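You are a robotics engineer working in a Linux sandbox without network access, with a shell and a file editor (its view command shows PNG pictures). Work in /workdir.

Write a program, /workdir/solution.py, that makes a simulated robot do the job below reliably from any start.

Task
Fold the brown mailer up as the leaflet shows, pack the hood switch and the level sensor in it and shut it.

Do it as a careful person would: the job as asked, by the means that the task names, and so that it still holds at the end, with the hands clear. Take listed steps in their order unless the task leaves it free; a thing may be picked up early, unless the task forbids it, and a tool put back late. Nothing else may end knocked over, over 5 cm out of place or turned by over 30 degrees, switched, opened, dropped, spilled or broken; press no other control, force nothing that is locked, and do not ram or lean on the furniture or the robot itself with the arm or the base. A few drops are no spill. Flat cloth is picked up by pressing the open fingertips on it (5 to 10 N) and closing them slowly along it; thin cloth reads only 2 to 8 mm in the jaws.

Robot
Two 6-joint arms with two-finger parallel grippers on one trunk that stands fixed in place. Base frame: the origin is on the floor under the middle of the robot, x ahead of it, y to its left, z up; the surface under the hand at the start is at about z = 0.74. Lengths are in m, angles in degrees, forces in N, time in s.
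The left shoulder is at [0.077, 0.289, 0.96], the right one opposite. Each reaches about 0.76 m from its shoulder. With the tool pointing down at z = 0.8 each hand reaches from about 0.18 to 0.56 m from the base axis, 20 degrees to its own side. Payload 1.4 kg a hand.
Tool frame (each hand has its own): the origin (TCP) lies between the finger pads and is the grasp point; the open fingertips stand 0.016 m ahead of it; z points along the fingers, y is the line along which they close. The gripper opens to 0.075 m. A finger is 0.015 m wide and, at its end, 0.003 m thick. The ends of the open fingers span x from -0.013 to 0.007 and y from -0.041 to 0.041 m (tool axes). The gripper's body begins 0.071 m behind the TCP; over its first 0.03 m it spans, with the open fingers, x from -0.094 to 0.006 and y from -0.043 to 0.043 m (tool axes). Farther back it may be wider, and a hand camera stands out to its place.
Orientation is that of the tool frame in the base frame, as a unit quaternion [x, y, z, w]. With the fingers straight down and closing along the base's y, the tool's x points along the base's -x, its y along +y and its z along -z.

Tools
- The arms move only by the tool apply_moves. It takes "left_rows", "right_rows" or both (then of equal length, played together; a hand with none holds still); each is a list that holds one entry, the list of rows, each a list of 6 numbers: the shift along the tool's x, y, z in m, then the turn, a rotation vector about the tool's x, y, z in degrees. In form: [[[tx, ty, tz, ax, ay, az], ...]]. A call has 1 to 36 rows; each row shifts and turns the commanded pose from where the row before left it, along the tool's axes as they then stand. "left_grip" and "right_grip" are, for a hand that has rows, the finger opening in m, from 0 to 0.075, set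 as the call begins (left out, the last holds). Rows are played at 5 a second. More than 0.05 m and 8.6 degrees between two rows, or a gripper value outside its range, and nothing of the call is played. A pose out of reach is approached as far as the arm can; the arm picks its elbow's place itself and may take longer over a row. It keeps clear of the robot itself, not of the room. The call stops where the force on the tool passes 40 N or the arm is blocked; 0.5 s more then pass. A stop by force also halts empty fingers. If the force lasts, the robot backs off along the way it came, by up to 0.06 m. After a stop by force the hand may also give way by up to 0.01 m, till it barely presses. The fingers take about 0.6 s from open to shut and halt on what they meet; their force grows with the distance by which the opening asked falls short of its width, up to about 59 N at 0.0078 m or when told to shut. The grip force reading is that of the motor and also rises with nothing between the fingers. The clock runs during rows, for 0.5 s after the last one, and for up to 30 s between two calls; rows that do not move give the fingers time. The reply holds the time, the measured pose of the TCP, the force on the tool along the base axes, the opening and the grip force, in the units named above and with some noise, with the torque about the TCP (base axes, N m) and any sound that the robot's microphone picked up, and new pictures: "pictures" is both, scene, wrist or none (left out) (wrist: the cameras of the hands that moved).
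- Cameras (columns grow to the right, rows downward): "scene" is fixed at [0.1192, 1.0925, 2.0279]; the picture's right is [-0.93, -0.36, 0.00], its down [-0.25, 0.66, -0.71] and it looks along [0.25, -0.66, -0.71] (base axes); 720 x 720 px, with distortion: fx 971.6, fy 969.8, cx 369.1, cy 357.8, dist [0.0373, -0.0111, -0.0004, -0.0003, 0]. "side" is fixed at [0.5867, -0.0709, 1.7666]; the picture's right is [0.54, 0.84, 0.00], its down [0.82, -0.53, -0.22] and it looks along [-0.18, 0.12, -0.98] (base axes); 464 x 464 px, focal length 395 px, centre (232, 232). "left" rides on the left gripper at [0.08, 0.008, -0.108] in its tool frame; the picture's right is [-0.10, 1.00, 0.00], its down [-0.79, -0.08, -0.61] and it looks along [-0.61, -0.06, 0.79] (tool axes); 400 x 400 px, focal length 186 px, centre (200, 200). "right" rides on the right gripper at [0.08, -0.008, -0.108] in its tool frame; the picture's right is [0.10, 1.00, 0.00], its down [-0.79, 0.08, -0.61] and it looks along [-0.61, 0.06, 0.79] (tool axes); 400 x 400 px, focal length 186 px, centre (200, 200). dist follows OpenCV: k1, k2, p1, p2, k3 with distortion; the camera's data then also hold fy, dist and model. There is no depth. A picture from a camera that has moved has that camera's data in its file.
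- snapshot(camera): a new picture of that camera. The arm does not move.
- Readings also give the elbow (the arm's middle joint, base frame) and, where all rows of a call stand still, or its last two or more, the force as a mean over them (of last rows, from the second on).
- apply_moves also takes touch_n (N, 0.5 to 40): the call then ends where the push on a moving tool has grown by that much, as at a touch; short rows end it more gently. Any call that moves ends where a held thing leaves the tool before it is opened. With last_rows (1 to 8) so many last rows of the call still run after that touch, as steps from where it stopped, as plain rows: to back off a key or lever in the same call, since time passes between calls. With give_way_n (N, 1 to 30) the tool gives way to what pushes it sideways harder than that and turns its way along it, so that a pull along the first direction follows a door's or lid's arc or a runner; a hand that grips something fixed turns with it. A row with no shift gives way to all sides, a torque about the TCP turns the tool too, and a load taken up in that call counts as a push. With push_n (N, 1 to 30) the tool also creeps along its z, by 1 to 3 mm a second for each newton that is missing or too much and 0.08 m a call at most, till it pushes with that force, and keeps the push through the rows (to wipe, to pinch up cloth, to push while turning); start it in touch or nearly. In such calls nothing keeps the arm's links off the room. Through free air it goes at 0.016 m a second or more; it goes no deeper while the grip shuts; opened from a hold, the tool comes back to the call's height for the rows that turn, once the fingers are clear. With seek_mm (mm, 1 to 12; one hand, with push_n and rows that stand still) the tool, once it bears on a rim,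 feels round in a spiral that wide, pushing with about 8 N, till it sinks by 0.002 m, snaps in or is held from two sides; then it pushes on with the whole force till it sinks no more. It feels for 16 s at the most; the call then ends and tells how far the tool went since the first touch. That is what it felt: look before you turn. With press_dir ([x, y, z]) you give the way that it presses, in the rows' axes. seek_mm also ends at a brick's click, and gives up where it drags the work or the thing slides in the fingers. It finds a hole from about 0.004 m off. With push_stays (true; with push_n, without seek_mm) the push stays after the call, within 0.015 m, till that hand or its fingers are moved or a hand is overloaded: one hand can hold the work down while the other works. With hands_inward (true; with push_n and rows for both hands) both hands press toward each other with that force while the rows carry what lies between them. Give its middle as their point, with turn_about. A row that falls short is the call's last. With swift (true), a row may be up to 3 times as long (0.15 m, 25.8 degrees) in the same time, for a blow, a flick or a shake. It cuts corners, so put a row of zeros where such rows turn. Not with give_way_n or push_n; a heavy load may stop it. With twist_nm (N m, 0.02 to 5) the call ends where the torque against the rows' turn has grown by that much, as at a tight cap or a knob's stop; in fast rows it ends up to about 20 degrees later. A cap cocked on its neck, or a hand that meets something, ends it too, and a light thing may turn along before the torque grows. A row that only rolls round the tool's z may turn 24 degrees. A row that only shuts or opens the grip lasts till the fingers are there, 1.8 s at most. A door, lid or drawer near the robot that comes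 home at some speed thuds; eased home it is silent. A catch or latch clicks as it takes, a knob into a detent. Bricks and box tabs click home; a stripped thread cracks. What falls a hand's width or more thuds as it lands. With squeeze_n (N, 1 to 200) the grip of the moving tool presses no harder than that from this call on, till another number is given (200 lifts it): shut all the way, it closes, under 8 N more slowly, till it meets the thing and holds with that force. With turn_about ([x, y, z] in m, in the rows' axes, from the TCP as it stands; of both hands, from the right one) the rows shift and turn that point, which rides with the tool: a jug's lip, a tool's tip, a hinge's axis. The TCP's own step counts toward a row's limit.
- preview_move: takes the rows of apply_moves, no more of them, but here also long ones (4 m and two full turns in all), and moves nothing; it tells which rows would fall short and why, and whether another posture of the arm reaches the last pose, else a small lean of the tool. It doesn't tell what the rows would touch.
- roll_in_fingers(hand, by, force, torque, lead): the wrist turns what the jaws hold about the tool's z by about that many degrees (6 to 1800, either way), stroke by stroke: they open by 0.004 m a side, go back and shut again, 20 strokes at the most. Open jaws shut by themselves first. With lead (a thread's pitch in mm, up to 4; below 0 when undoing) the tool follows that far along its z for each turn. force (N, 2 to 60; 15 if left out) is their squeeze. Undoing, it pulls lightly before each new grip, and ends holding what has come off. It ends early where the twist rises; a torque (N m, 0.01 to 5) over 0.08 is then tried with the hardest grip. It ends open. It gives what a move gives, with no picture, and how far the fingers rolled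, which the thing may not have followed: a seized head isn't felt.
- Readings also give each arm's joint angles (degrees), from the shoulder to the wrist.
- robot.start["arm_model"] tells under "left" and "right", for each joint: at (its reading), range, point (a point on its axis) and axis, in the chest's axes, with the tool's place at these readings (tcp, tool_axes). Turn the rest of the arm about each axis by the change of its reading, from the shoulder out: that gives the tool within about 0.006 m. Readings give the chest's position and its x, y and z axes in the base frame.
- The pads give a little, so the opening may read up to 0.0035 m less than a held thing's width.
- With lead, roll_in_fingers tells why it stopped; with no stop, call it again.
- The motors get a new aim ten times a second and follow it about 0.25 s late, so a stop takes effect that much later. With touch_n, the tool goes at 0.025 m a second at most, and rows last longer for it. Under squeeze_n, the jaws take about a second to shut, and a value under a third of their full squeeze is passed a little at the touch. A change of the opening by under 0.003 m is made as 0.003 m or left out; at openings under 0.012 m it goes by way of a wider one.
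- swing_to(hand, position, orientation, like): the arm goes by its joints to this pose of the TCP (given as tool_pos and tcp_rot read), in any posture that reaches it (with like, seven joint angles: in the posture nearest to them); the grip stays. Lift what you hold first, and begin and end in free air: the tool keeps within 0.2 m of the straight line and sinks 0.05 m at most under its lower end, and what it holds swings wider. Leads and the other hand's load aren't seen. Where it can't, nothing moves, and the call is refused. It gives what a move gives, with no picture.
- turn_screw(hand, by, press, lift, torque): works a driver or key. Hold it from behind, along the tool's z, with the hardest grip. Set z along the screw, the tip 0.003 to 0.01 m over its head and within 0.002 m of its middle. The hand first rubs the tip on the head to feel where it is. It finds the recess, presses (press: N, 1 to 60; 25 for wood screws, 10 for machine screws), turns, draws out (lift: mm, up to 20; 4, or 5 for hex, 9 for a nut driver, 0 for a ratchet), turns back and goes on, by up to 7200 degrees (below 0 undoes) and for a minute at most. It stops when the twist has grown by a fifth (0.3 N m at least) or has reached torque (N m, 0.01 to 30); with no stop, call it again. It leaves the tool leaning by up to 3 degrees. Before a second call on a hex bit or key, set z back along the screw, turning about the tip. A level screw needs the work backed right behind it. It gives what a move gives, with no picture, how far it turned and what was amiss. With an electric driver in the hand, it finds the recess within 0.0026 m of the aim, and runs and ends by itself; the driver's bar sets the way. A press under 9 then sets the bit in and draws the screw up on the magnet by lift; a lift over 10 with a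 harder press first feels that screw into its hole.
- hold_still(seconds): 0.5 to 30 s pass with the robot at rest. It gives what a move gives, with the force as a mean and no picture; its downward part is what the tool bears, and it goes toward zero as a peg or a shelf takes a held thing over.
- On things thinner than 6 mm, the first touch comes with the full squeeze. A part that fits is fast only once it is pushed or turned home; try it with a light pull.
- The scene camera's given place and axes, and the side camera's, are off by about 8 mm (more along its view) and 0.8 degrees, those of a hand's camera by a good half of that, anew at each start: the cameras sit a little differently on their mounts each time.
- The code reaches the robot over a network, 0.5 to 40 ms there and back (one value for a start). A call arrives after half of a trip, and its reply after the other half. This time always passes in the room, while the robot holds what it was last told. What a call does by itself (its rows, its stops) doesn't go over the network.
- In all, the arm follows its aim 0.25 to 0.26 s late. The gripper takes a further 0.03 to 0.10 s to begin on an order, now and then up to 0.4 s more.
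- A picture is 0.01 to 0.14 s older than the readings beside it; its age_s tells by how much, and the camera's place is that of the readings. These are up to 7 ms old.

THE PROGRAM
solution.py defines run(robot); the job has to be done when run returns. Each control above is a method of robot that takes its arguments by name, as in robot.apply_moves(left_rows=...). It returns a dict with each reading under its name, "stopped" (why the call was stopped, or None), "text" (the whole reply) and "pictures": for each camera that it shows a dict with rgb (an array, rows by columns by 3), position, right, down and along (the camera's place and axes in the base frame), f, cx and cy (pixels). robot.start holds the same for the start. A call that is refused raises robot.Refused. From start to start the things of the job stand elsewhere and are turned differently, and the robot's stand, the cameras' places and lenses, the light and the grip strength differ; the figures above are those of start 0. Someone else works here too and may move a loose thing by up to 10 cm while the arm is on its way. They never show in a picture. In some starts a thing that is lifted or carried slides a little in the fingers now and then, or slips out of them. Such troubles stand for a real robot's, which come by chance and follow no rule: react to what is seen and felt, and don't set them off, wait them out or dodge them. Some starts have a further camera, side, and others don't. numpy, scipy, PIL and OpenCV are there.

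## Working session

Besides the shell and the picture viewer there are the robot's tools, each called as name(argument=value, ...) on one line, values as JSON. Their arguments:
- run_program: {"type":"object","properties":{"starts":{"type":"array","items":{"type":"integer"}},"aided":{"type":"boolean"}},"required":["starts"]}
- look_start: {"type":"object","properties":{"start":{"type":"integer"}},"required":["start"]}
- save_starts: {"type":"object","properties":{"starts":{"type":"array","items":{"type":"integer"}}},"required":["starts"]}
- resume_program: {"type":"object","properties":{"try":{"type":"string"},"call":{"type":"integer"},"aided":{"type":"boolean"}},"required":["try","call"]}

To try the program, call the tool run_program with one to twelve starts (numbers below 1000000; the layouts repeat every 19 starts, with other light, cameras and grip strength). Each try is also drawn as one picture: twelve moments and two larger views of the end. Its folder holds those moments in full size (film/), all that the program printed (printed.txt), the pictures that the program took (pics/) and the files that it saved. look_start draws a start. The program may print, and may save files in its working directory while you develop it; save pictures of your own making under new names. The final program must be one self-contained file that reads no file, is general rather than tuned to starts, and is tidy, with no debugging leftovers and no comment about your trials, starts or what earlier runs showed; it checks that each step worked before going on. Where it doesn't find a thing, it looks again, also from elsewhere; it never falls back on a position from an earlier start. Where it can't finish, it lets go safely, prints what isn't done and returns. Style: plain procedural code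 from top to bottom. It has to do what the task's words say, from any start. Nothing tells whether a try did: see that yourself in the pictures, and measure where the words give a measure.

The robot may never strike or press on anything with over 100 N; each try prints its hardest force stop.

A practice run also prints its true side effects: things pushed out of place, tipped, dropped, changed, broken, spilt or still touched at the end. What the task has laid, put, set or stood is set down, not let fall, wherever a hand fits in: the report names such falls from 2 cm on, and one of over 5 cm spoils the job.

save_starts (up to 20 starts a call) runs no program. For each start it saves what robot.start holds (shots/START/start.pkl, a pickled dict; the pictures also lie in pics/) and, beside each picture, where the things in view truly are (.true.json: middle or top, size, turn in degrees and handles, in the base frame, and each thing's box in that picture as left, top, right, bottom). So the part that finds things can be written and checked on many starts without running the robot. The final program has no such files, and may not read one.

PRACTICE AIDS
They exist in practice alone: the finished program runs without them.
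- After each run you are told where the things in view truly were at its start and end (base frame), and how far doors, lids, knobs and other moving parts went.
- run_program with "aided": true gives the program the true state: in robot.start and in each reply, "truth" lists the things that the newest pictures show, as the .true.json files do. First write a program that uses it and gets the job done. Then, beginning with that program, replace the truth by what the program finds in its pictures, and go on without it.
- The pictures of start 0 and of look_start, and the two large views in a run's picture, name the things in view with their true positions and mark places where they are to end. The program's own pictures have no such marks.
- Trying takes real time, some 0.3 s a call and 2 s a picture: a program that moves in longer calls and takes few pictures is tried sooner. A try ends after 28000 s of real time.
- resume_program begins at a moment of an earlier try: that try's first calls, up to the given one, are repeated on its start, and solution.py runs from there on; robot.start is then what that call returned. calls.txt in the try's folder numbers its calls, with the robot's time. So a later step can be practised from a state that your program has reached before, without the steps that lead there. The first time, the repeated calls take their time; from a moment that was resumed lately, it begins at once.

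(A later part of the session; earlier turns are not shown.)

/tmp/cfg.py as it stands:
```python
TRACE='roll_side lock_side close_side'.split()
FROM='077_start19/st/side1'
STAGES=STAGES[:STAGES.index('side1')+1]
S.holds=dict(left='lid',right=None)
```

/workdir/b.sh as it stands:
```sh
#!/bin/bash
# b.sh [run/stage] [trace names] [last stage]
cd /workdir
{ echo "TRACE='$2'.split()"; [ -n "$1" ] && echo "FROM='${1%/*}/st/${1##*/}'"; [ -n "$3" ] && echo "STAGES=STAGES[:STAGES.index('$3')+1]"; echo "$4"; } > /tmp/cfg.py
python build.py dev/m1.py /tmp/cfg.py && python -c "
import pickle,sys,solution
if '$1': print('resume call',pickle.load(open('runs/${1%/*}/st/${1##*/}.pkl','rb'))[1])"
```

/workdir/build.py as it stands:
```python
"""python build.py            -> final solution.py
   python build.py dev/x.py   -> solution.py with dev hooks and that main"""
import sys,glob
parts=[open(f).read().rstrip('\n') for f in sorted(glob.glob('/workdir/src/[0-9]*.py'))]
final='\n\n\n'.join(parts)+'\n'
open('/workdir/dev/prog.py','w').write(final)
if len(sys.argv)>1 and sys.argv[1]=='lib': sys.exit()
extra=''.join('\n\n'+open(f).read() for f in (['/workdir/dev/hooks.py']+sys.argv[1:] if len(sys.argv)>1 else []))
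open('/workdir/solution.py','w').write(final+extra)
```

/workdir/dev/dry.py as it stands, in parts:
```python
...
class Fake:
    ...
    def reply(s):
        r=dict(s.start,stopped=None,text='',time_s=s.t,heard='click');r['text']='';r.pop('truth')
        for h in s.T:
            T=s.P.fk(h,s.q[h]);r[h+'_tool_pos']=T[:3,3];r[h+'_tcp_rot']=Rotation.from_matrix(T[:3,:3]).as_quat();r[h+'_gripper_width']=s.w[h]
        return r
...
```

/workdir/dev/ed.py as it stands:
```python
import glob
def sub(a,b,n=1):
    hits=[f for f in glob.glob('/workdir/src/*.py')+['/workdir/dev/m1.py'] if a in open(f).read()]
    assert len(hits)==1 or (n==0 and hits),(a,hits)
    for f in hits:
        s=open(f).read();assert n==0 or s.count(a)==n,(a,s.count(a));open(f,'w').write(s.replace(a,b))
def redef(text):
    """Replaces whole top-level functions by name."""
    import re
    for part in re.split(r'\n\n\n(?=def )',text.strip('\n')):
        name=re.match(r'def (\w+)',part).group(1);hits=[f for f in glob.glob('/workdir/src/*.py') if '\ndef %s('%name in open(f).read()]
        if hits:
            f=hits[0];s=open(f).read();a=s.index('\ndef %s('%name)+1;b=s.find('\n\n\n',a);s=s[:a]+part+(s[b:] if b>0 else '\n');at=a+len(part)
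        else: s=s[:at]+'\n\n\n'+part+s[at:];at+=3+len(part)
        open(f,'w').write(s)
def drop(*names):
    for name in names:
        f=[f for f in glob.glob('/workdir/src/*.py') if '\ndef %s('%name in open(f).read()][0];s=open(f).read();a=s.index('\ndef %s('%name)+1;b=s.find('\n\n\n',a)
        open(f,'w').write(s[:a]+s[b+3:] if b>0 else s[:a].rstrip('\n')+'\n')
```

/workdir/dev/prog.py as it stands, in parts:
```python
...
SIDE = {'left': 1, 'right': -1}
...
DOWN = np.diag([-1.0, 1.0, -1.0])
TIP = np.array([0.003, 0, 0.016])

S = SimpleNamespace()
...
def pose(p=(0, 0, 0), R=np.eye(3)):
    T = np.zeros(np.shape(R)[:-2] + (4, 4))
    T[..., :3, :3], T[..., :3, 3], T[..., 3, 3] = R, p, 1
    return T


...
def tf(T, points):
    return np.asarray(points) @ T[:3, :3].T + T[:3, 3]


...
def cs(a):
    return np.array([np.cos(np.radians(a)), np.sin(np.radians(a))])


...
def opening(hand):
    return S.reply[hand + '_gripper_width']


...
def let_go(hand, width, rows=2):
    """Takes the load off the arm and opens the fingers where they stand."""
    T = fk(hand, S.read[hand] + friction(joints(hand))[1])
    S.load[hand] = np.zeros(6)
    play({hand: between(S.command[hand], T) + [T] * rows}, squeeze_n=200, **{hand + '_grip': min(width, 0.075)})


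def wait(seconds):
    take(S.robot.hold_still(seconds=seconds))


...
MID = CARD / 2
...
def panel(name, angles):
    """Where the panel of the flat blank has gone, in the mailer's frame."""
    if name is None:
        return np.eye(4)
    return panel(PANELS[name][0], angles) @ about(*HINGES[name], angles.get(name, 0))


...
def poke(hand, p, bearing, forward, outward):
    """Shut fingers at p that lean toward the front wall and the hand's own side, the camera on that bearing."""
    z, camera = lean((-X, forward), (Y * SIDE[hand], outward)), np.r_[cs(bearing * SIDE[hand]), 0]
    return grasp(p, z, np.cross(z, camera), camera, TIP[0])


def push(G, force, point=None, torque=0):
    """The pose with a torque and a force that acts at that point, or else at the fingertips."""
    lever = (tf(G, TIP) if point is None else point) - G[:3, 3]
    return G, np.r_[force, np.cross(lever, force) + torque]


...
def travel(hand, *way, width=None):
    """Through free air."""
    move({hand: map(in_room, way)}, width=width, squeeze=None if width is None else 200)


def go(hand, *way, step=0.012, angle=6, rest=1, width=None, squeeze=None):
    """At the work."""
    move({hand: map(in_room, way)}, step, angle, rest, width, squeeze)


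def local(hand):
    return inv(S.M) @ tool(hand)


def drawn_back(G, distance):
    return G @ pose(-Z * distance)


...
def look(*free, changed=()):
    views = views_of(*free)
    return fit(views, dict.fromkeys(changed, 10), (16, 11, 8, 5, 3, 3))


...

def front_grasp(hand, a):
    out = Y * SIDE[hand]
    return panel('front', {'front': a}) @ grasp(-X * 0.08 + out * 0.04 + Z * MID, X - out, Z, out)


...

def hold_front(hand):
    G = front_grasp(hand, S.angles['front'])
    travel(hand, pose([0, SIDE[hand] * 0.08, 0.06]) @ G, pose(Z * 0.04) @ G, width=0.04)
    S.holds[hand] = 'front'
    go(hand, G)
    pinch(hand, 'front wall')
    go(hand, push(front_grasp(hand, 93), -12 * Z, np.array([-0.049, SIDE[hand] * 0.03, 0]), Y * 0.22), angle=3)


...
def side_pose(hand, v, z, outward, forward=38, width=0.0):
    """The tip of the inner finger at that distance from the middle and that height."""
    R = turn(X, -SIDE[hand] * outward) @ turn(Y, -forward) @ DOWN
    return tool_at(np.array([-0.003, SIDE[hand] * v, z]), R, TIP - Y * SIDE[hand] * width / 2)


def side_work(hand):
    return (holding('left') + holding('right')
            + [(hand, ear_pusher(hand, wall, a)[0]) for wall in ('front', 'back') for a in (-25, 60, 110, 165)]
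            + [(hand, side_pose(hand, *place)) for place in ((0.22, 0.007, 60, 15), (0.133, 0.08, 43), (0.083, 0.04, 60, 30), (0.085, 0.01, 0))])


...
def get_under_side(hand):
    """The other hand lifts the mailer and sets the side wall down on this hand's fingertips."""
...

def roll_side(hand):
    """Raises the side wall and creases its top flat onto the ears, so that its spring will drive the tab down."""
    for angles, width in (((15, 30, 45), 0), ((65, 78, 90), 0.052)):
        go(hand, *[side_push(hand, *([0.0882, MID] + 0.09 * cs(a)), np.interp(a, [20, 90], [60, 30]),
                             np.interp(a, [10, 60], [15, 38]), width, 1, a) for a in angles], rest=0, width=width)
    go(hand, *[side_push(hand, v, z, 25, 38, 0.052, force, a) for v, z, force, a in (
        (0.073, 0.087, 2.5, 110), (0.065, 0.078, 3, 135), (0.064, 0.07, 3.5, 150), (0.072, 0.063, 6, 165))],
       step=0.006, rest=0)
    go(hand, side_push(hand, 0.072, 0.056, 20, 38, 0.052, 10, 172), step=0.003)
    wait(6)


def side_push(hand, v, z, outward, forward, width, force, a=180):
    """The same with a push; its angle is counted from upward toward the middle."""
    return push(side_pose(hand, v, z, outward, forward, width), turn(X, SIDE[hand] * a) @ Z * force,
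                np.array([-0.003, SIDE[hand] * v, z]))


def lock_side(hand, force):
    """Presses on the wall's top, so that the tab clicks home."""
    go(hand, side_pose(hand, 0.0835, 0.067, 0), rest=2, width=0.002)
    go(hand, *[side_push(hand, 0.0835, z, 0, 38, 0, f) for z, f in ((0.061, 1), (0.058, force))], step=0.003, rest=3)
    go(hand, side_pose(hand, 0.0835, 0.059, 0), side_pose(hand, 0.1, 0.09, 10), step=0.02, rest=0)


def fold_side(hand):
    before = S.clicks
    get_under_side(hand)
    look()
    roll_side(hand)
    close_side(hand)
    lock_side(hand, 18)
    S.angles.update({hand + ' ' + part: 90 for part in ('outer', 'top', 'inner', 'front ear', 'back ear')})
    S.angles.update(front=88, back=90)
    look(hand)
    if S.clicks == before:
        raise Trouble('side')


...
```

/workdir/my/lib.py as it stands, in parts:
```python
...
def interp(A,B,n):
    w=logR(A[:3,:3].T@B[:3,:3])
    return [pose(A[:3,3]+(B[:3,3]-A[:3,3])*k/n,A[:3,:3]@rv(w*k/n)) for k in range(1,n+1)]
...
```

resume_program(try="077_start19", call=168, aided=true)

```text
start 19: the program crashed; ended at 328 s after 15 calls; force stops 0; side effects: returns box lid is still touched; returns box left dust is still touched; returns box right inner is still touched; picture: runs/084_start19/film.png
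truly, at the start (base frame, m): brown mailer middle [0.441, -0.029, 0.741], turned -88.0 degrees; hood switch middle [0.491, 0.303, 0.748], turned -63.0 degrees; brown mailer inside top [0.445, -0.029, 0.743], turned -88.0 degrees; level sensor middle [0.547, -0.329, 0.748], turned -83.0 degrees; brown mailer left front ear middle [0.363, 0.074, 0.741], turned to -0.0 degrees (shut 90.0, open 0.0); brown mailer front wall middle [0.365, -0.032, 0.741], turned to 0.0 degrees (shut 90.0, open 0.0); brown mailer left wall top middle [0.437, 0.117, 0.741], turned to -0.0 degrees (shut 90.0, open 0.0); brown mailer left outer wall middle [0.438, 0.087, 0.741], turned to -0.0 degrees (shut 90.0, open 0.0); brown mailer left inner wall middle [0.436, 0.147, 0.741], turned to -0.0 degrees (shut 90.0, open 0.0); brown mailer left back ear middle [0.513, 0.079, 0.741], turned to 0.0 degrees (shut 90.0, open 0.0); brown mailer right front ear middle [0.37, -0.138, 0.741], turned to -0.0 degrees (shut 90.0, open 0.0); brown mailer back wall middle [0.518, -0.027, 0.741], turned to -0.0 degrees (shut 90.0, open 0.0); brown mailer right inner wall middle [0.447, -0.206, 0.741], turned to -0.0 degrees (shut 90.0, open 0.0); brown mailer right outer wall middle [0.445, -0.145, 0.741], turned to -0.0 degrees (shut 90.0, open 0.0); brown mailer left lid wing middle [0.59, 0.072, 0.741], turned to 0.0 degrees (shut 90.0, open 0.0); brown mailer right wall top middle [0.446, -0.176, 0.741], turned to -0.0 degrees (shut 90.0, open 0.0)
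truly, at the end (base frame, m): brown mailer middle [0.426, 0.029, 0.741], turned -80.0 degrees; hood switch middle [0.488, 0.481, 0.748], turned -5.0 degrees; brown mailer inside top [0.43, 0.03, 0.743], turned -80.0 degrees; level sensor middle [0.515, -0.481, 0.748], turned -143.0 degrees; brown mailer right wall top middle [0.442, -0.058, 0.797], turned to 79.4 degrees (shut 90.0, open 0.0); brown mailer left lid wing middle [0.455, 0.133, 0.844], turned to -1.7 degrees (shut 90.0, open 0.0); brown mailer right front ear middle [0.409, -0.061, 0.771], turned to 88.3 degrees (shut 90.0, open 0.0); brown mailer right outer wall middle [0.442, -0.06, 0.769], turned to 85.9 degrees (shut 90.0, open 0.0); brown mailer right inner wall middle [0.437, -0.031, 0.788], turned to 37.2 degrees (shut 90.0, open 0.0); brown mailer left back ear middle [0.438, 0.115, 0.767], turned to 97.5 degrees (shut 90.0, open 0.0); brown mailer right back ear middle [0.468, -0.047, 0.767], turned to 97.5 degrees (shut 90.0, open 0.0); brown mailer lid middle [0.472, 0.037, 0.844], turned to -0.1 degrees (shut 90.0, open 0.0); brown mailer right lid wing middle [0.49, -0.058, 0.844], turned to -1.6 degrees (shut 90.0, open 0.0); brown mailer left front ear middle [0.379, 0.108, 0.771], turned to 87.4 degrees (shut 90.0, open 0.0); brown mailer back wall middle [0.474, 0.038, 0.769], turned to 91.5 degrees (shut 90.0, open 0.0); brown mailer left outer wall middle [0.406, 0.143, 0.742], turned to 0.4 degrees (shut 90.0, open 0.0)
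truly, parts that move: brown mailer left front ear turns from 90 (shut) to 0 (open) degrees: -0 at the start, -0 to 87.5 on the way, 87.4 at the end; brown mailer front wall turns from 90 (shut) to 0 (open) degrees: 0 at the start, 0 to 79.2 on the way, 79.2 at the end; brown mailer left wall top turns from 90 (shut) to 0 (open) degrees: -0 at the start, -0 to -0 on the way, -0 at the end; brown mailer left outer wall turns from 90 (shut) to 0 (open) degrees: -0 at the start, -0 to 0.4 on the way, 0.4 at the end; brown mailer left inner wall turns from 90 (shut) to 0 (open) degrees: -0 at the start, -0 to -0 on the way, -0 at the end; brown mailer left back ear turns from 90 (shut) to 0 (open) degrees: 0 at the start, 0 to 97.5 on the way, 97.5 at the end; brown mailer right front ear turns from 90 (shut) to 0 (open) degrees: -0 at the start, -0 to 91.5 on the way, 88.3 at the end; brown mailer back wall turns from 90 (shut) to 0 (open) degrees: -0 at the start, -0 to 92.9 on the way, 91.5 at the end
#174 313s  0.60 [426 29 10] e[-2 0 -0.3] F=79/77 B=92/91 lfe=87/88 lbe=98/98 rfe=92/91 rbe=98/92 ro=7/6 rt=4/5 ri=4/4
  #176 r [-8 -149 65] w0.0/42 F 7 -3 -5  ro=44 rt=6 ri=5
  #178 r [-8 -129 65] [-8 -84 91] w51.6/0 F -1 -2 -6  rw=-3 ro=90
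  #180 r [-7 -105 41] [-8 -59 64] w51.9/1 F 2 3 8  rt=65 ri=17
  #182 r [-18 -111 33] [-19 -63 51] w52.0/2 F -2 1 5  rfe=88 ro=86 rt=80 ri=33
Traceback (most recent call last):
  File "solution.py", line 1702, in run
    for st in todo: checkpoint(st);D.stage=st;globals()['st_'+st]()
                                              ~~~~~~~~~~~~~~~~~~~^^
  File "solution.py", line 1669, in st_side1
    def st_side1(): fold_side(S.hand);swap()
                    ~~~~~~~~~^^^^^^^^
  File "solution.py", line 1343, in fold_side
    close_side(hand)
    ^^^^^^^^^^
NameError: name 'close_side' is not defined. Did you mean: 'lock_side'?
```

```bash
cd /workdir; sed -n 236,244p my/steps.py; grep -h "^#\|TROUBLE" runs/077_start19/printed.txt | cut -c1-150 | tail -12
```

```text
def press_front(h,top=158,hold=5):
    s=SIDE[h];a0=S.A['front'];B=lambda a: panel('front',{'front':a});T=lambda a: held(tf(B(a),[-.092,s*.045,0]),100*s,np.interp(a,[80,150],[38,25]),22*s)
    F=lambda a,m=1: load(T(a),m*(B(a)[:3,2]*(np.clip(.13*(a-a0),0,9)+np.clip(.3*(a-135),0,7))-Z*np.clip(.1*(a-a0),0,2)))
    if S.dry: report('press',[(T(a),0,dict(S.A,front=max(a,a0)),()) for a in(a0-20,a0,110,135,top)])
    go(**{h:[S.M@T(a0-25)@sh(-Z*.07)],h+'_grip':0},step=.04,turn=8,rest=0,squeeze_n=200);go(**{h:S.M@T(a0-25)},step=.015,rest=0)
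    for part in np.array_split(np.linspace(a0-10,top,15),5):
        go(**{h:[F(a) for a in part]},step=.008,rest=0);note('%.0f'%part[-1],(miss(h,T(part[-1]),END)*1000).round(0))
    wait(hold);note('held')
    go(**{h:[F(a,(a-90)/(top-90)) for a in np.linspace(top,90,6)[1:]]+[S.M@T(65),S.M@T(65)@sh(-Z*.07)]},step=.012,rest=0);expect('front',90)
#104 162s base 0.79 [371 -56 -5] e[1 2 0.0] base=21/20 B=74/74 rbe=-8/-9
#117 193s F,lfe 0.79 [371 -58 -6] e[-0 -1 0.1] base=0/-1 F=85/86 B=87/86 lid=1/1 lfe=-10/-10 rfe=-12/-12
#122 199s  0.78 [427 -40 -3] e[-1 -1 0.0]
#130 221s lfe 0.82 [427 -40 -3] e[-1 -0 0.1] F=80/81 lfe=88/88
#138 243s lbe 0.87 [427 -40 -4] e[-1 -1 0.0] lbe=98/92
#144 248s B 0.86 [428 -37 -4] e[-0 1 0.1]
#152 259s  0.85 [427 23 8] e[-1 3 0.3] lw=-2/-2
#160 281s rfe 0.87 [426 24 8] e[-1 2 0.4] rfe=92/91
#168 302s rbe 0.86 [427 24 9] e[-1 3 0.3] rbe=98/92
#174 313s  0.61 [423 29 10] e[-1 0 -0.1] B=90/90 ro=8/6 rt=4/5 ri=4/5
#188 STOP stopped in row 2 (right hand): the force on the tool passed its limit at 72 N (the readings are from after the
TROUBLE side1 stopped in row 2 (right hand): the force on the tool passed its limit at 72 N (the readings are from after the stop); the commanded pose
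```

```bash
cd /workdir; PYTHONPATH=dev python - <<'E'
from ed import *
redef('''def roll_side(hand):
    """Raises the side wall and creases its top flat onto the ears, so that its spring will drive the tab down."""
    for angles, width in (((15, 30, 45), 0), ((65, 78, 90), 0.052)):
        go(hand, *[side_push(hand, *([0.0882, MID] + 0.09 * cs(a)), np.interp(a, [20, 90], [60, 30]),
                             np.interp(a, [10, 60], [15, 38]), width, 1, a) for a in angles], rest=0, width=width)
    go(hand, *[side_push(hand, *([0.085, 0.057] + radius * cs(90 + a)), max(0, 30 - a / 3), 38, 0.052, 3, min(175, 90 + a))
               for a, radius in ((15, 0.032), (35, 0.028), (60, 0.023), (90, 0.023), (122, 0.032))], step=0.008, rest=0)
    go(hand, side_push(hand, 0.0535, 0.028, 0, 38, 0.038, 2), step=0.008, width=0.038)
    wait(8)


def close_side(hand):
    """Draws the inner wall slowly outward, until its tab drops into the slot."""
    for width in (0.028, 0.017):
        go(hand, side_push(hand, 0.0905 - width, 0.02, 0, 38, width, 1.5), step=0.008, rest=2, width=width)
    go(hand, side_push(hand, 0.0805, 0.012, 0, 38, 0.017, 3, 255), side_push(hand, 0.0825, 0.006, 0, 38, 0.017, 5, 255),
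       step=0.001, rest=4)
    go(hand, side_pose(hand, 0.075, 0.008, 0, 38, 0.017), rest=0)
    go(hand, side_pose(hand, 0.0852, 0.07, 0), step=0.02, rest=0, width=0.026)


def press_wall(hand, wall, top):
    """Pushes the front wall inward with the fingertips, so that it comes to rest more upright."""
    first = S.angles[wall]

    def pushing(a, force):
        B = panel(wall, {wall: a})
        return push(poke(hand, tf(B, [-0.092, SIDE[hand] * 0.045, -0.003]), 100, np.interp(a, [80, 150], [38, 25]), 22),
                    force * (B[:3, 2] - 0.2 * Z))

    G = pushing(first - 25, 0)[0]
    travel(hand, drawn_back(G, 0.07), width=0)
    go(hand, G, step=0.015, rest=0)
    go(hand, pushing(first, 0), pushing(top, 9), step=0.006, rest=0)
    wait(6)
    go(hand, pushing(85, 0), G, drawn_back(G, 0.07), rest=0)
''')
sub("    before = S.clicks\n    get_under_side(hand)","    before = S.clicks\n    press_wall(hand, 'front', 95)\n    look(hand)\n    get_under_side(hand)")
E
./b.sh 077_start19/side1 "press_wall roll_side lock_side close_side" "side1" "S.holds=dict(left='lid',right=None)"
```

```text
resume call 168
```

resume_program(try="077_start19", call=168, aided=true)

```text
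start 19: the program ran to its end; ended at 367 s after 46 calls; force stops 0; side effects: returns box lid is still touched; returns box left dust is still touched; picture: runs/085_start19/film.png
truly, at the start (base frame, m): brown mailer middle [0.441, -0.029, 0.741], turned -88.0 degrees; hood switch middle [0.491, 0.303, 0.748], turned -63.0 degrees; brown mailer inside top [0.445, -0.029, 0.743], turned -88.0 degrees; level sensor middle [0.547, -0.329, 0.748], turned -83.0 degrees; brown mailer left front ear middle [0.363, 0.074, 0.741], turned to -0.0 degrees (shut 90.0, open 0.0); brown mailer front wall middle [0.365, -0.032, 0.741], turned to 0.0 degrees (shut 90.0, open 0.0); brown mailer left wall top middle [0.437, 0.117, 0.741], turned to -0.0 degrees (shut 90.0, open 0.0); brown mailer left outer wall middle [0.438, 0.087, 0.741], turned to -0.0 degrees (shut 90.0, open 0.0); brown mailer left inner wall middle [0.436, 0.147, 0.741], turned to -0.0 degrees (shut 90.0, open 0.0); brown mailer left back ear middle [0.513, 0.079, 0.741], turned to 0.0 degrees (shut 90.0, open 0.0); brown mailer right front ear middle [0.37, -0.138, 0.741], turned to -0.0 degrees (shut 90.0, open 0.0); brown mailer back wall middle [0.518, -0.027, 0.741], turned to -0.0 degrees (shut 90.0, open 0.0); brown mailer right inner wall middle [0.447, -0.206, 0.741], turned to -0.0 degrees (shut 90.0, open 0.0); brown mailer right outer wall middle [0.445, -0.145, 0.741], turned to -0.0 degrees (shut 90.0, open 0.0); brown mailer left lid wing middle [0.59, 0.072, 0.741], turned to 0.0 degrees (shut 90.0, open 0.0); brown mailer right wall top middle [0.446, -0.176, 0.741], turned to -0.0 degrees (shut 90.0, open 0.0)
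truly, at the end (base frame, m): brown mailer middle [0.427, 0.026, 0.742], turned -79.0 degrees; hood switch middle [0.488, 0.481, 0.748], turned -5.0 degrees; brown mailer inside top [0.431, 0.027, 0.743], turned -79.0 degrees; level sensor middle [0.515, -0.481, 0.748], turned -143.0 degrees; brown mailer left lid wing middle [0.456, 0.13, 0.844], turned to -0.8 degrees (shut 90.0, open 0.0); brown mailer left back ear middle [0.439, 0.112, 0.767], turned to 97.5 degrees (shut 90.0, open 0.0); brown mailer lid middle [0.474, 0.034, 0.844], turned to 0.8 degrees (shut 90.0, open 0.0); brown mailer left front ear middle [0.383, 0.105, 0.769], turned to 87.4 degrees (shut 90.0, open 0.0); brown mailer back wall middle [0.475, 0.035, 0.769], turned to 90.6 degrees (shut 90.0, open 0.0); brown mailer left outer wall middle [0.406, 0.14, 0.742], turned to 0.7 degrees (shut 90.0, open 0.0); brown mailer left wall top middle [0.4, 0.17, 0.742], turned to 0.0 degrees (shut 90.0, open 0.0); brown mailer tuck flap middle [0.472, 0.034, 0.915], turned to -0.0 degrees (shut 90.0, open 0.0); brown mailer right lid wing middle [0.492, -0.061, 0.844], turned to -1.5 degrees (shut 90.0, open 0.0); brown mailer left inner wall middle [0.395, 0.2, 0.743], turned to -0.0 degrees (shut 90.0, open 0.0); brown mailer right inner wall middle [0.445, -0.071, 0.801], turned to 46.9 degrees (shut 90.0, open 0.0); brown mailer front wall middle [0.378, 0.017, 0.769], turned to 86.9 degrees (shut 90.0, open 0.0)
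truly, parts that move: brown mailer left front ear turns from 90 (shut) to 0 (open) degrees: -0 at the start, -0 to 87.5 on the way, 87.4 at the end; brown mailer front wall turns from 90 (shut) to 0 (open) degrees: 0 at the start, 0 to 92.9 on the way, 86.9 at the end; brown mailer left wall top turns from 90 (shut) to 0 (open) degrees: -0 at the start, -0 to -0 on the way, 0 at the end; brown mailer left outer wall turns from 90 (shut) to 0 (open) degrees: -0 at the start, -0 to 1.5 on the way, 0.7 at the end; brown mailer left inner wall turns from 90 (shut) to 0 (open) degrees: -0 at the start, -0 to -0 on the way, -0 at the end; brown mailer left back ear turns from 90 (shut) to 0 (open) degrees: 0 at the start, 0 to 97.5 on the way, 97.5 at the end; brown mailer right front ear turns from 90 (shut) to 0 (open) degrees: -0 at the start, -0 to 93.3 on the way, 91.6 at the end; brown mailer back wall turns from 90 (shut) to 0 (open) degrees: -0 at the start, -0 to 92.9 on the way, 90.6 at the end
  #170 r [-132 -64 78] w0.0/42 F 1 0 4  F=79 B=86 lid=2 lfe=88 lbe=98 lw=-2 rfe=92 rbe=98
  #172 r [-80 -50 31] w0.0/42 F -6 -3 4 
  #174 r [-44 -44 53] w0.0/42 F -12 -3 3  base=6 F=93 B=93 lw=-3
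  #177 r [-124 -60 86] w0.0/42 F 6 4 -3  base=0 F=87 B=86 lid=4
#180 319s  0.83 [432 24 9] e[-1 3 0.6] rbe=98/92
#186 330s  0.57 [428 26 11] e[-2 -1 -0.5] B=92/92 lid=-2/-2 ro=8/6 rt=5/6 ri=4/6
  #188 r [-9 -150 64] w0.0/43 F 7 -4 -4  ro=42 rt=7 ri=6
  #190 r [-7 -131 65] [-8 -86 91] w51.9/0 F -2 -3 -6  rw=-4 ro=88 rt=10 ri=9
  #192 r [-7 -107 40] [-7 -55 41] w52.1/0 F 1 1 6  rw=-2 ro=89 rt=98 ri=26
  #194 r [-6 -91 29] [-6 -53 30] w38.1/0 F -6 -5 6  ri=37
  #197 r [-4 -90 24] [-4 -62 24] w28.2/1 F -1 3 7  rbe=96 ri=51
  #199 r [-4 -90 24] [-4 -71 24] w18.7/14 F -2 2 11  lid=-0 rbe=91 rt=84 ri=80
  #201 r [-4 -92 22] [-4 -75 22] w17.9/11 F -8 5 18 
  #203 r [-4 -89 23] [-4 -71 23] w17.9/11 F -13 -8 12  rt=82 ri=84
  #205 r [-3 -96 73] [-3 -70 73] w26.0/0 F -2 1 -5  B=90 rfe=90 ro=55 rt=59 ri=47
  #207 r [-7 -86 65] w2.0/0 F 1 0 4  ro=49 rt=63 ri=50
  #209 r [-13 -87 53] w2.0/0 F 0 2 23  rfe=93 ri=58
  #211 r [1 -105 92] w2.0/0 F 9 4 -1  rfe=92 rt=58 ri=47
#214 367s  0.49 [427 26 11] e[-1 1 0.3] ro=49/90 rt=58/90
TROUBLE side1 side
```

```bash
cd /workdir; PYTHONPATH=dev python - <<'E'
from ed import *
redef('''def close_side(hand):
    """Closes the jaws on the doubled wall and draws it slowly outward, until its tab drops into the slot."""
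    for width, z in ((0.028, 0.024), (0.019, 0.026), (0.0105, 0.027)):
        go(hand, side_pose(hand, 0.0905 - width, z, 0, 38, width), step=0.008, rest=3, width=width)
    go(hand, side_push(hand, 0.0812, 0.018, 0, 38, 0.0105, 3, 245), side_push(hand, 0.0825, 0.008, 0, 38, 0.0105, 5, 250),
       step=0.001, rest=4)
    go(hand, local(hand), rest=0)
    let_go(hand, 0.024)
    go(hand, side_pose(hand, 0.0852, 0.07, 0), step=0.02, rest=0)
''')
sub("pushing(top, 9)","pushing(top, 6.5)")
sub("force * (B[:3, 2] - 0.2 * Z)","force * (B[:3, 2] - 0.3 * Z)")
E
./b.sh 077_start19/side1 "lock_side close_side shut_lid" "" "S.holds=dict(left='lid',right=None)"
```

```text
resume call 168
```

resume_program(try="077_start19", call=168, aided=true)

```text
start 19: the program ran to its end; ended at 372 s after 42 calls; force stops 0; side effects: returns box lid is still touched; returns box left dust is still touched; picture: runs/086_start19/film.png
truly, at the start (base frame, m): brown mailer middle [0.441, -0.029, 0.741], turned -88.0 degrees; hood switch middle [0.491, 0.303, 0.748], turned -63.0 degrees; brown mailer inside top [0.445, -0.029, 0.743], turned -88.0 degrees; level sensor middle [0.547, -0.329, 0.748], turned -83.0 degrees; brown mailer left front ear middle [0.363, 0.074, 0.741], turned to -0.0 degrees (shut 90.0, open 0.0); brown mailer front wall middle [0.365, -0.032, 0.741], turned to 0.0 degrees (shut 90.0, open 0.0); brown mailer left wall top middle [0.437, 0.117, 0.741], turned to -0.0 degrees (shut 90.0, open 0.0); brown mailer left outer wall middle [0.438, 0.087, 0.741], turned to -0.0 degrees (shut 90.0, open 0.0); brown mailer left inner wall middle [0.436, 0.147, 0.741], turned to -0.0 degrees (shut 90.0, open 0.0); brown mailer left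 back ear middle [0.513, 0.079, 0.741], turned to 0.0 degrees (shut 90.0, open 0.0); brown mailer right front ear middle [0.37, -0.138, 0.741], turned to -0.0 degrees (shut 90.0, open 0.0); brown mailer back wall middle [0.518, -0.027, 0.741], turned to -0.0 degrees (shut 90.0, open 0.0); brown mailer right inner wall middle [0.447, -0.206, 0.741], turned to -0.0 degrees (shut 90.0, open 0.0); brown mailer right outer wall middle [0.445, -0.145, 0.741], turned to -0.0 degrees (shut 90.0, open 0.0); brown mailer left lid wing middle [0.59, 0.072, 0.741], turned to 0.0 degrees (shut 90.0, open 0.0); brown mailer right wall top middle [0.446, -0.176, 0.741], turned to -0.0 degrees (shut 90.0, open 0.0)
truly, at the end (base frame, m): brown mailer middle [0.429, 0.033, 0.742], turned -79.0 degrees; hood switch middle [0.488, 0.481, 0.748], turned -5.0 degrees; brown mailer inside top [0.433, 0.034, 0.743], turned -79.0 degrees; level sensor middle [0.515, -0.481, 0.748], turned -143.0 degrees; brown mailer left lid wing middle [0.456, 0.137, 0.844], turned to 0.4 degrees (shut 90.0, open 0.0); brown mailer left back ear middle [0.441, 0.119, 0.767], turned to 97.4 degrees (shut 90.0, open 0.0); brown mailer lid middle [0.475, 0.042, 0.844], turned to 1.0 degrees (shut 90.0, open 0.0); brown mailer left front ear middle [0.384, 0.112, 0.769], turned to 87.4 degrees (shut 90.0, open 0.0); brown mailer back wall middle [0.477, 0.043, 0.769], turned to 91.2 degrees (shut 90.0, open 0.0); brown mailer left outer wall middle [0.407, 0.147, 0.742], turned to 0.8 degrees (shut 90.0, open 0.0); brown mailer left wall top middle [0.401, 0.178, 0.742], turned to 0.0 degrees (shut 90.0, open 0.0); brown mailer tuck flap middle [0.472, 0.042, 0.915], turned to -0.0 degrees (shut 90.0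, open 0.0); brown mailer left inner wall middle [0.395, 0.207, 0.743], turned to -0.0 degrees (shut 90.0, open 0.0); brown mailer right lid wing middle [0.493, -0.053, 0.844], turned to 1.0 degrees (shut 90.0, open 0.0); brown mailer front wall middle [0.38, 0.024, 0.769], turned to 86.9 degrees (shut 90.0, open 0.0); brown mailer right wall top middle [0.453, -0.086, 0.787], turned to 57.7 degrees (shut 90.0, open 0.0)
truly, parts that move: brown mailer left front ear turns from 90 (shut) to 0 (open) degrees: -0 at the start, -0 to 87.5 on the way, 87.4 at the end; brown mailer front wall turns from 90 (shut) to 0 (open) degrees: 0 at the start, 0 to 92.9 on the way, 86.9 at the end; brown mailer left wall top turns from 90 (shut) to 0 (open) degrees: -0 at the start, -0 to -0 on the way, 0 at the end; brown mailer left outer wall turns from 90 (shut) to 0 (open) degrees: -0 at the start, -0 to 1 on the way, 0.8 at the end; brown mailer left inner wall turns from 90 (shut) to 0 (open) degrees: -0 at the start, -0 to -0 on the way, -0 at the end; brown mailer left back ear turns from 90 (shut) to 0 (open) degrees: 0 at the start, 0 to 97.5 on the way, 97.4 at the end; brown mailer right front ear turns from 90 (shut) to 0 (open) degrees: -0 at the start, -0 to 91.5 on the way, 90.7 at the end; brown mailer back wall turns from 90 (shut) to 0 (open) degrees: -0 at the start, -0 to 92.9 on the way, 91.2 at the end
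#176 319s  0.83 [429 24 9] e[-1 3 0.5] F=87/88 B=86/86 lfe=87/87 lbe=98/98 lw=-3/-3 rfe=92/91 rbe=98/92
#182 330s  0.55 [425 26 11] e[-2 0 -0.2] B=93/92 lid=-2/-3 ro=8/7 rt=4/5 ri=4/5
  #189 r [-10 -93 28] [-10 -64 28] w28.9/1 F 0 3 5  B=91 lid=1 lw=1 rfe=90 rbe=91 ro=89 rt=98 ri=52
  #191 r [-10 -91 28] [-10 -72 28] w19.8/7 F 6 5 0  ri=63
  #193 r [-10 -90 27] [-10 -75 28] w15.9/33 F 7 5 -1  rt=82 ri=84
  #195 r [-10 -92 25] [-10 -77 26] w15.0/34 F -7 5 20  rt=80 ri=88
  #197 r [-10 -90 27] [-10 -75 28] w15.0/33 F -4 0 9 
  #199 r [-11 -93 27] [-11 -69 28] w24.1/0 F -1 -2 -1  rbe=89 ri=81
  #201 r [-12 -102 71] [-11 -78 71] w23.9/0 F -2 1 -5  ro=52 rt=58 ri=51
  #203 r [-14 -92 67] w2.0/0 F -7 -5 3 
  #205 r [-21 -90 52] w1.8/0 F -1 -1 24  rt=64 ri=55
  #207 r [-10 -112 91] w2.0/0 F 8 4 -1  rt=58 ri=51
#210 372s  0.57 [429 33 11] e[-3 0 0.3] F=87/91 ro=51/89 ri=51/90
TROUBLE side1 side
```

```bash
cd /workdir; PYTHONPATH=dev python - <<'E'
from ed import *
redef('''def close_side(hand):
    """Closes the jaws low down on the doubled wall, so that its tab slides over the base and drops into the slot."""
    for width, z, force in ((0.038, 0.022, 2), (0.029, 0.014, 2), (0.019, 0.012, 0), (0.012, 0.011, 0)):
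        go(hand, side_push(hand, 0.0905 - width, z, 0, 38, width, force), step=0.008, rest=2, width=width)
    for width in (0.008, 0.004, 0):
        go(hand, side_pose(hand, 0.0852, 0.009, 0), rest=4, width=width)
        if opening(hand) < 0.0095:
            break
    let_go(hand, 0.024)
    go(hand, side_pose(hand, 0.0852, 0.07, 0), step=0.02, rest=0)
''')
sub("""    go(hand, side_push(hand, 0.0535, 0.028, 0, 38, 0.038, 2), step=0.008, width=0.038)
    wait(8)
""","")
E
./b.sh 077_start19/side1 "lock_side close_side shut_lid" "" "S.holds=dict(left='lid',right=None)"
```

```text
resume call 168
```

resume_program(try="077_start19", call=168, aided=true)

```text
start 19: the program ran to its end; ended at 358 s after 41 calls; force stops 0; side effects: returns box lid is still touched; returns box left dust is still touched; picture: runs/087_start19/film.png
truly, at the start (base frame, m): brown mailer middle [0.441, -0.029, 0.741], turned -88.0 degrees; hood switch middle [0.491, 0.303, 0.748], turned -63.0 degrees; brown mailer inside top [0.445, -0.029, 0.743], turned -88.0 degrees; level sensor middle [0.547, -0.329, 0.748], turned -83.0 degrees; brown mailer left front ear middle [0.363, 0.074, 0.741], turned to -0.0 degrees (shut 90.0, open 0.0); brown mailer front wall middle [0.365, -0.032, 0.741], turned to 0.0 degrees (shut 90.0, open 0.0); brown mailer left wall top middle [0.437, 0.117, 0.741], turned to -0.0 degrees (shut 90.0, open 0.0); brown mailer left outer wall middle [0.438, 0.087, 0.741], turned to -0.0 degrees (shut 90.0, open 0.0); brown mailer left inner wall middle [0.436, 0.147, 0.741], turned to -0.0 degrees (shut 90.0, open 0.0); brown mailer left back ear middle [0.513, 0.079, 0.741], turned to 0.0 degrees (shut 90.0, open 0.0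); brown mailer right front ear middle [0.37, -0.138, 0.741], turned to -0.0 degrees (shut 90.0, open 0.0); brown mailer back wall middle [0.518, -0.027, 0.741], turned to -0.0 degrees (shut 90.0, open 0.0); brown mailer right inner wall middle [0.447, -0.206, 0.741], turned to -0.0 degrees (shut 90.0, open 0.0); brown mailer right outer wall middle [0.445, -0.145, 0.741], turned to -0.0 degrees (shut 90.0, open 0.0); brown mailer left lid wing middle [0.59, 0.072, 0.741], turned to 0.0 degrees (shut 90.0, open 0.0); brown mailer right wall top middle [0.446, -0.176, 0.741], turned to -0.0 degrees (shut 90.0, open 0.0)
truly, at the end (base frame, m): brown mailer middle [0.431, 0.033, 0.742], turned -79.0 degrees; hood switch middle [0.488, 0.481, 0.748], turned -5.0 degrees; brown mailer inside top [0.435, 0.034, 0.743], turned -79.0 degrees; level sensor middle [0.515, -0.481, 0.748], turned -143.0 degrees; brown mailer left lid wing middle [0.455, 0.137, 0.844], turned to -0.6 degrees (shut 90.0, open 0.0); brown mailer left back ear middle [0.441, 0.119, 0.767], turned to 97.5 degrees (shut 90.0, open 0.0); brown mailer lid middle [0.474, 0.042, 0.844], turned to 0.1 degrees (shut 90.0, open 0.0); brown mailer left front ear middle [0.385, 0.111, 0.769], turned to 87.4 degrees (shut 90.0, open 0.0); brown mailer back wall middle [0.477, 0.042, 0.769], turned to 92.6 degrees (shut 90.0, open 0.0); brown mailer left outer wall middle [0.408, 0.147, 0.742], turned to 0.8 degrees (shut 90.0, open 0.0); brown mailer left wall top middle [0.401, 0.177, 0.742], turned to -0.0 degrees (shut 90.0, open 0.0); brown mailer tuck flap middle [0.471, 0.041, 0.915], turned to -0.0 degrees (shut 90.0, open 0.0); brown mailer left inner wall middle [0.395, 0.206, 0.743], turned to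 -0.0 degrees (shut 90.0, open 0.0); brown mailer right lid wing middle [0.493, -0.053, 0.844], turned to 1.0 degrees (shut 90.0, open 0.0); brown mailer front wall middle [0.381, 0.023, 0.769], turned to 86.9 degrees (shut 90.0, open 0.0); brown mailer right wall top middle [0.455, -0.088, 0.787], turned to 52.4 degrees (shut 90.0, open 0.0)
truly, parts that move: brown mailer left front ear turns from 90 (shut) to 0 (open) degrees: -0 at the start, -0 to 87.5 on the way, 87.4 at the end; brown mailer front wall turns from 90 (shut) to 0 (open) degrees: 0 at the start, 0 to 92.9 on the way, 86.9 at the end; brown mailer left wall top turns from 90 (shut) to 0 (open) degrees: -0 at the start, -0 to -0 on the way, -0 at the end; brown mailer left outer wall turns from 90 (shut) to 0 (open) degrees: -0 at the start, -0 to 1 on the way, 0.8 at the end; brown mailer left inner wall turns from 90 (shut) to 0 (open) degrees: -0 at the start, -0 to -0 on the way, -0 at the end; brown mailer left back ear turns from 90 (shut) to 0 (open) degrees: 0 at the start, 0 to 97.5 on the way, 97.5 at the end; brown mailer right front ear turns from 90 (shut) to 0 (open) degrees: -0 at the start, -0 to 91.5 on the way, 89.4 at the end; brown mailer back wall turns from 90 (shut) to 0 (open) degrees: -0 at the start, -0 to 92.9 on the way, 92.6 at the end
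#176 319s  0.83 [429 24 9] e[-1 3 0.5] F=87/88 B=86/86 lfe=87/87 lbe=98/98 lw=-3/-3 rfe=92/91 rbe=98/92
#182 330s  0.56 [426 26 11] e[-2 0 -0.3] B=93/92 lid=-2/-2 ro=8/7 rt=4/5 ri=4/5
  #187 r [-13 -96 19] [-13 -58 20] w38.1/0 F -5 -5 4  B=91 lid=1 lw=2 rbe=91 ro=89 rt=98 ri=51
  #189 r [-13 -95 15] [-13 -65 15] w29.3/0 F 0 2 6  rfe=90 ri=62
  #191 r [-12 -91 14] [-12 -70 15] w20.9/10 F -2 3 10  rt=84 ri=81
  #194 r [-12 -91 13] w11.4/3 F -1 3 7  rt=70 ri=106
  #196 r [-12 -90 13] w8.6/38 F -2 2 8  ri=110
  #198 r [-11 -99 13] [-11 -75 13] w23.7/1 F -2 0 -1  lw=0 ri=101
  #200 r [-8 -104 73] [-7 -80 73] w23.7/0 F -1 0 -5  rbe=89 ro=51 rt=52 ri=61
  #202 r [-16 -90 66] w1.2/0 F 0 -1 3 
  #204 r [-22 -92 52] w1.2/0 F -3 1 22  rt=56 ri=65
  #206 r [-9 -110 89] w1.2/0 F 8 3 -2  rt=52 ri=61
#209 358s  0.55 [431 33 11] e[-5 1 -0.3] F=87/92 ro=50/89 ri=61/90
TROUBLE side1 side
```

```bash
cd /workdir; cat > dev/x1.py <<'E'
def deep(hand,z,f=51,w=0,v=.0852): return pose(X*.036)@side_pose(hand,v,z,0,f,w)
def close_side(hand):
    for width, z, force,f in ((0.038, 0.022, 2,44), (0.029, 0.016, 2,50), (0.019, 0.015, 0,51), (0.0092, 0.015, 0,51)):
        go(hand, push(deep(hand,z,f,width,0.0905 - width),-Z*force), step=0.008, rest=3, width=width)
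    go(hand,deep(hand,.009),step=.003)
    n=S.clicks
    for f,force in ((51,6),(51,14),(54,14),(57,14),(57,22)):
        G=deep(hand,.006+.087*(cs(51)[0]-cs(f)[0]),f)
        go(hand,push(G,-Z*force,tf(G,[.006,0,-.071])),step=.003,rest=3)
        G=local(hand);print('   lean %.1f'%np.degrees(np.arctan2(G[0,2],-G[2,2])),(tf(G,[[.007,0,.016],[.006,0,-.071],[.1,0,-.095]])[:,::2]*1000).round().tolist(),'My %.2f'%(S.reply[hand+'_moment']@S.M[:3,1]))
        if S.clicks>n: break
    go(hand,local(hand));let_go(hand, 0.024)
    go(hand, side_pose(hand, 0.0852, 0.07, 0), step=0.02, rest=0)
def lock_side(hand,force): pass
def probe(hand):
    travel(hand,side_pose(hand,.17,.08,0))
    for f in (50,55,60):
        G=side_pose(hand,.17,.04,0,f);go(hand,G)
        for z in np.arange(.03,-.013,-.014): go(hand,side_pose(hand,.17,z,0,f),step=.004)
        G=local(hand);print('   lean %.1f'%np.degrees(np.arctan2(G[0,2],-G[2,2])),(tf(G,[[.007,0,.016],[.1,0,-.095]])[:,2]*1000).round(1).tolist(),np.round(S.reply[hand+'_contact_force']),'My %.2f'%(S.reply[hand+'_moment']@S.M[:3,1]))
def st_side1():
    try: fold_side(S.hand)
    finally: probe(S.hand)
E
./b.sh 087_start19/side1 "close_side" "side1" "$(cat dev/x1.py)"
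```

```text
resume call 168
```

resume_program(try="077_start19", call=168, aided=true)

```text
start 19: the program ran to its end; ended at 381 s after 55 calls; force stops 0; side effects: returns box lid is still touched; returns box left dust is still touched; picture: runs/088_start19/film.png
truly, at the start (base frame, m): brown mailer middle [0.441, -0.029, 0.741], turned -88.0 degrees; hood switch middle [0.491, 0.303, 0.748], turned -63.0 degrees; brown mailer inside top [0.445, -0.029, 0.743], turned -88.0 degrees; level sensor middle [0.547, -0.329, 0.748], turned -83.0 degrees; brown mailer left front ear middle [0.363, 0.074, 0.741], turned to -0.0 degrees (shut 90.0, open 0.0); brown mailer front wall middle [0.365, -0.032, 0.741], turned to 0.0 degrees (shut 90.0, open 0.0); brown mailer left wall top middle [0.437, 0.117, 0.741], turned to -0.0 degrees (shut 90.0, open 0.0); brown mailer left outer wall middle [0.438, 0.087, 0.741], turned to -0.0 degrees (shut 90.0, open 0.0); brown mailer left inner wall middle [0.436, 0.147, 0.741], turned to -0.0 degrees (shut 90.0, open 0.0); brown mailer left back ear middle [0.513, 0.079, 0.741], turned to 0.0 degrees (shut 90.0, open 0.0); brown mailer right front ear middle [0.37, -0.138, 0.741], turned to -0.0 degrees (shut 90.0, open 0.0); brown mailer back wall middle [0.518, -0.027, 0.741], turned to -0.0 degrees (shut 90.0, open 0.0); brown mailer right inner wall middle [0.447, -0.206, 0.741], turned to -0.0 degrees (shut 90.0, open 0.0); brown mailer right outer wall middle [0.445, -0.145, 0.741], turned to -0.0 degrees (shut 90.0, open 0.0); brown mailer left lid wing middle [0.59, 0.072, 0.741], turned to 0.0 degrees (shut 90.0, open 0.0); brown mailer right wall top middle [0.446, -0.176, 0.741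], turned to -0.0 degrees (shut 90.0, open 0.0)
truly, at the end (base frame, m): brown mailer middle [0.432, 0.033, 0.742], turned -78.0 degrees; hood switch middle [0.488, 0.481, 0.748], turned -5.0 degrees; brown mailer inside top [0.436, 0.033, 0.743], turned -78.0 degrees; level sensor middle [0.515, -0.481, 0.748], turned -143.0 degrees; brown mailer left lid wing middle [0.457, 0.137, 0.844], turned to -0.5 degrees (shut 90.0, open 0.0); brown mailer left back ear middle [0.442, 0.119, 0.767], turned to 97.4 degrees (shut 90.0, open 0.0); brown mailer right outer wall middle [0.449, -0.054, 0.769], turned to 89.5 degrees (shut 90.0, open 0.0); brown mailer lid middle [0.476, 0.042, 0.844], turned to 1.8 degrees (shut 90.0, open 0.0); brown mailer right front ear middle [0.421, -0.057, 0.768], turned to 89.4 degrees (shut 90.0, open 0.0); brown mailer right inner wall middle [0.448, -0.047, 0.771], turned to 97.2 degrees (shut 90.0, open 0.0); brown mailer right back ear middle [0.475, -0.045, 0.767], turned to 89.4 degrees (shut 90.0, open 0.0); brown mailer right wall top middle [0.449, -0.051, 0.797], turned to 82.0 degrees (shut 90.0, open 0.0); brown mailer left front ear middle [0.387, 0.111, 0.768], turned to 87.4 degrees (shut 90.0, open 0.0); brown mailer back wall middle [0.479, 0.042, 0.769], turned to 91.2 degrees (shut 90.0, open 0.0); brown mailer left outer wall middle [0.408, 0.146, 0.742], turned to 0.9 degrees (shut 90.0, open 0.0); brown mailer left wall top middle [0.402, 0.176, 0.742], turned to -0.0 degrees (shut 90.0, open 0.0)
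truly, parts that move: brown mailer left front ear turns from 90 (shut) to 0 (open) degrees: -0 at the start, -0 to 87.5 on the way, 87.4 at the end; brown mailer front wall turns from 90 (shut) to 0 (open) degrees: 0 at the start, 0 to 92.9 on the way, 88.5 at the end; brown mailer left wall top turns from 90 (shut) to 0 (open) degrees: -0 at the start, -0 to -0 on the way, -0 at the end; brown mailer left outer wall turns from 90 (shut) to 0 (open) degrees: -0 at the start, -0 to 1.2 on the way, 0.9 at the end; brown mailer left inner wall turns from 90 (shut) to 0 (open) degrees: -0 at the start, -0 to -0 on the way, -0 at the end; brown mailer left back ear turns from 90 (shut) to 0 (open) degrees: 0 at the start, 0 to 97.5 on the way, 97.4 at the end; brown mailer right front ear turns from 90 (shut) to 0 (open) degrees: -0 at the start, -0 to 91.6 on the way, 89.4 at the end; brown mailer back wall turns from 90 (shut) to 0 (open) degrees: -0 at the start, -0 to 92.9 on the way, 91.2 at the end
#176 319s  0.82 [429 24 9] e[-1 3 0.5] F=87/88 B=86/86 lfe=87/87 lbe=98/98 lw=-3/-3 rfe=92/91 rbe=98/92
#182 330s  0.55 [426 26 11] e[-2 0 -0.3] B=93/92 lid=-2/-2 ro=8/7 rt=4/5 ri=4/5
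  #187 r [12 -95 12] [12 -57 12] w38.1/1 F -8 -2 4  lid=1 lw=2 rbe=90 ro=89 rt=98 ri=54
  #189 r [14 -94 8] [13 -64 9] w29.3/1 F 0 1 6  rfe=90 ri=62
  #192 r [18 -93 12] [18 -74 12] w19.2/1 F -1 2 5  rt=76 ri=95
  #194 r [19 -91 12] w9.4/4 F 6 6 -5  lw=0 rt=69 ri=111
  #196 r [19 -91 11] w9.4/4 F -6 1 8  rt=72 ri=108
  #198 r [19 -91 9] w9.4/4 F -11 0 16 click rt=82 ri=99
   lean 50.9 [[28.0, 7.0], [-39.0, 62.0], [-117.0, 5.0]] My 0.65
  #200 r [19 -91 10] w9.4/5 F -9 -1 8 
  #202 r [20 -99 11] [21 -74 11] w24.4/0 F -1 -1 0  B=91 ri=97
  #204 r [-9 -102 72] [-9 -78 72] w24.4/0 F -1 1 -5 
#207 356s  0.60 [431 33 12] e[-2 1 -0.3] ri=97/90
   lean 49.7 [-2.9, -2.1] [-18.  -8.  27.] My 0.38
   lean 56.6 [-2.8, -19.3] [-12.  -3.  18.] My 0.24
   lean 62.6 [-2.8, -34.3] [-11.  -3.  15.] My 0.25
```

```bash
cd /workdir; PYTHONPATH=dev python - <<'E'
from ed import *
redef('''def close_side(hand):
    """Closes the jaws low down on the doubled wall, so that its tab slides over the base to the slot."""
    for width, z, forward, force in ((0.038, 0.024, 44, 1.5), (0.029, 0.018, 50, 1.5), (0.019, 0.016, 50, 0)):
        go(hand, push(deep_pose(hand, z, width, forward), -force * Z), step=0.008, rest=2, width=width)
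''')
redef('''def lock_side(hand):
    """The jaws keep the tab over its slot while the palm presses on the wall's top until the tab clicks."""
    before = S.clicks
    for width, force in ((0.0088, 12), (0.0055, 19), (0.0088, 25), (0.002, 28)):
        go(hand, deep_pose(hand, 0.017, 0.0095), step=0.004, rest=4, width=width)
        G = deep_pose(hand, 0.01, 0.0095)
        go(hand, G, push(G, -force * Z, tf(G, PALM)), step=0.003, rest=3)
        go(hand, local(hand))
        if S.clicks > before:
            break
    let_go(hand, 0.026)
    go(hand, side_pose(hand, 0.086, 0.07, 0), step=0.02, rest=0)
''')
sub('''def side_work(hand):''','''def deep_pose(hand, z, width, forward=50):
    """The jaws astride the side wall near the back, the outer finger on the wall."""
    return pose(X * 0.032) @ side_pose(hand, 0.0902 - width, z, 0, forward, width)


def side_work(hand):''')
sub("((0.22, 0.007, 60, 15), (0.133, 0.08, 43), (0.083, 0.04, 60, 30), (0.085, 0.01, 0))])","((0.22, 0.007, 60, 15), (0.133, 0.08, 43))]\n            + [(hand, deep_pose(hand, 0.01, 0.01))])")
sub("TIP = np.array([0.003, 0, 0.016])","TIP = np.array([0.003, 0, 0.016])\nPALM = np.array([0.006, 0, -0.06])")
sub("    press_wall(hand, 'front', 95)\n    look(hand)\n","    if S.angles['front'] < 84:\n        press_wall(hand, 'front', 95)\n        look(hand, changed=['front'])\n")
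sub("lock_side(hand, 18)","lock_side(hand)")
drop('front_grasp','hold_front') if 0 else None
E
cat dev/ed.py | tail -8; sed -i 's/0\.003/0.003/' dev/dry.py; grep -n "gripper_width" dev/dry.py | cut -c1-260
./b.sh 087_start19/side1 "shut_lid lock_side" "" ""
```

```text
        if hits:
            f=hits[0];s=open(f).read();a=s.index('\ndef %s('%name)+1;b=s.find('\n\n\n',a);s=s[:a]+part+(s[b:] if b>0 else '\n');at=a+len(part)
        else: s=s[:at]+'\n\n\n'+part+s[at:];at+=3+len(part)
        open(f,'w').write(s)
def drop(*names):
    for name in names:
        f=[f for f in glob.glob('/workdir/src/*.py') if '\ndef %s('%name in open(f).read()][0];s=open(f).read();a=s.index('\ndef %s('%name)+1;b=s.find('\n\n\n',a)
        open(f,'w').write(s[:a]+s[b+3:] if b>0 else s[:a].rstrip('\n')+'\n')
12:            T=s.P.fk(h,s.q[h]);r[h+'_tool_pos']=T[:3,3];r[h+'_tcp_rot']=Rotation.from_matrix(T[:3,:3]).as_quat();r[h+'_gripper_width']=s.w[h]
resume call 168
```

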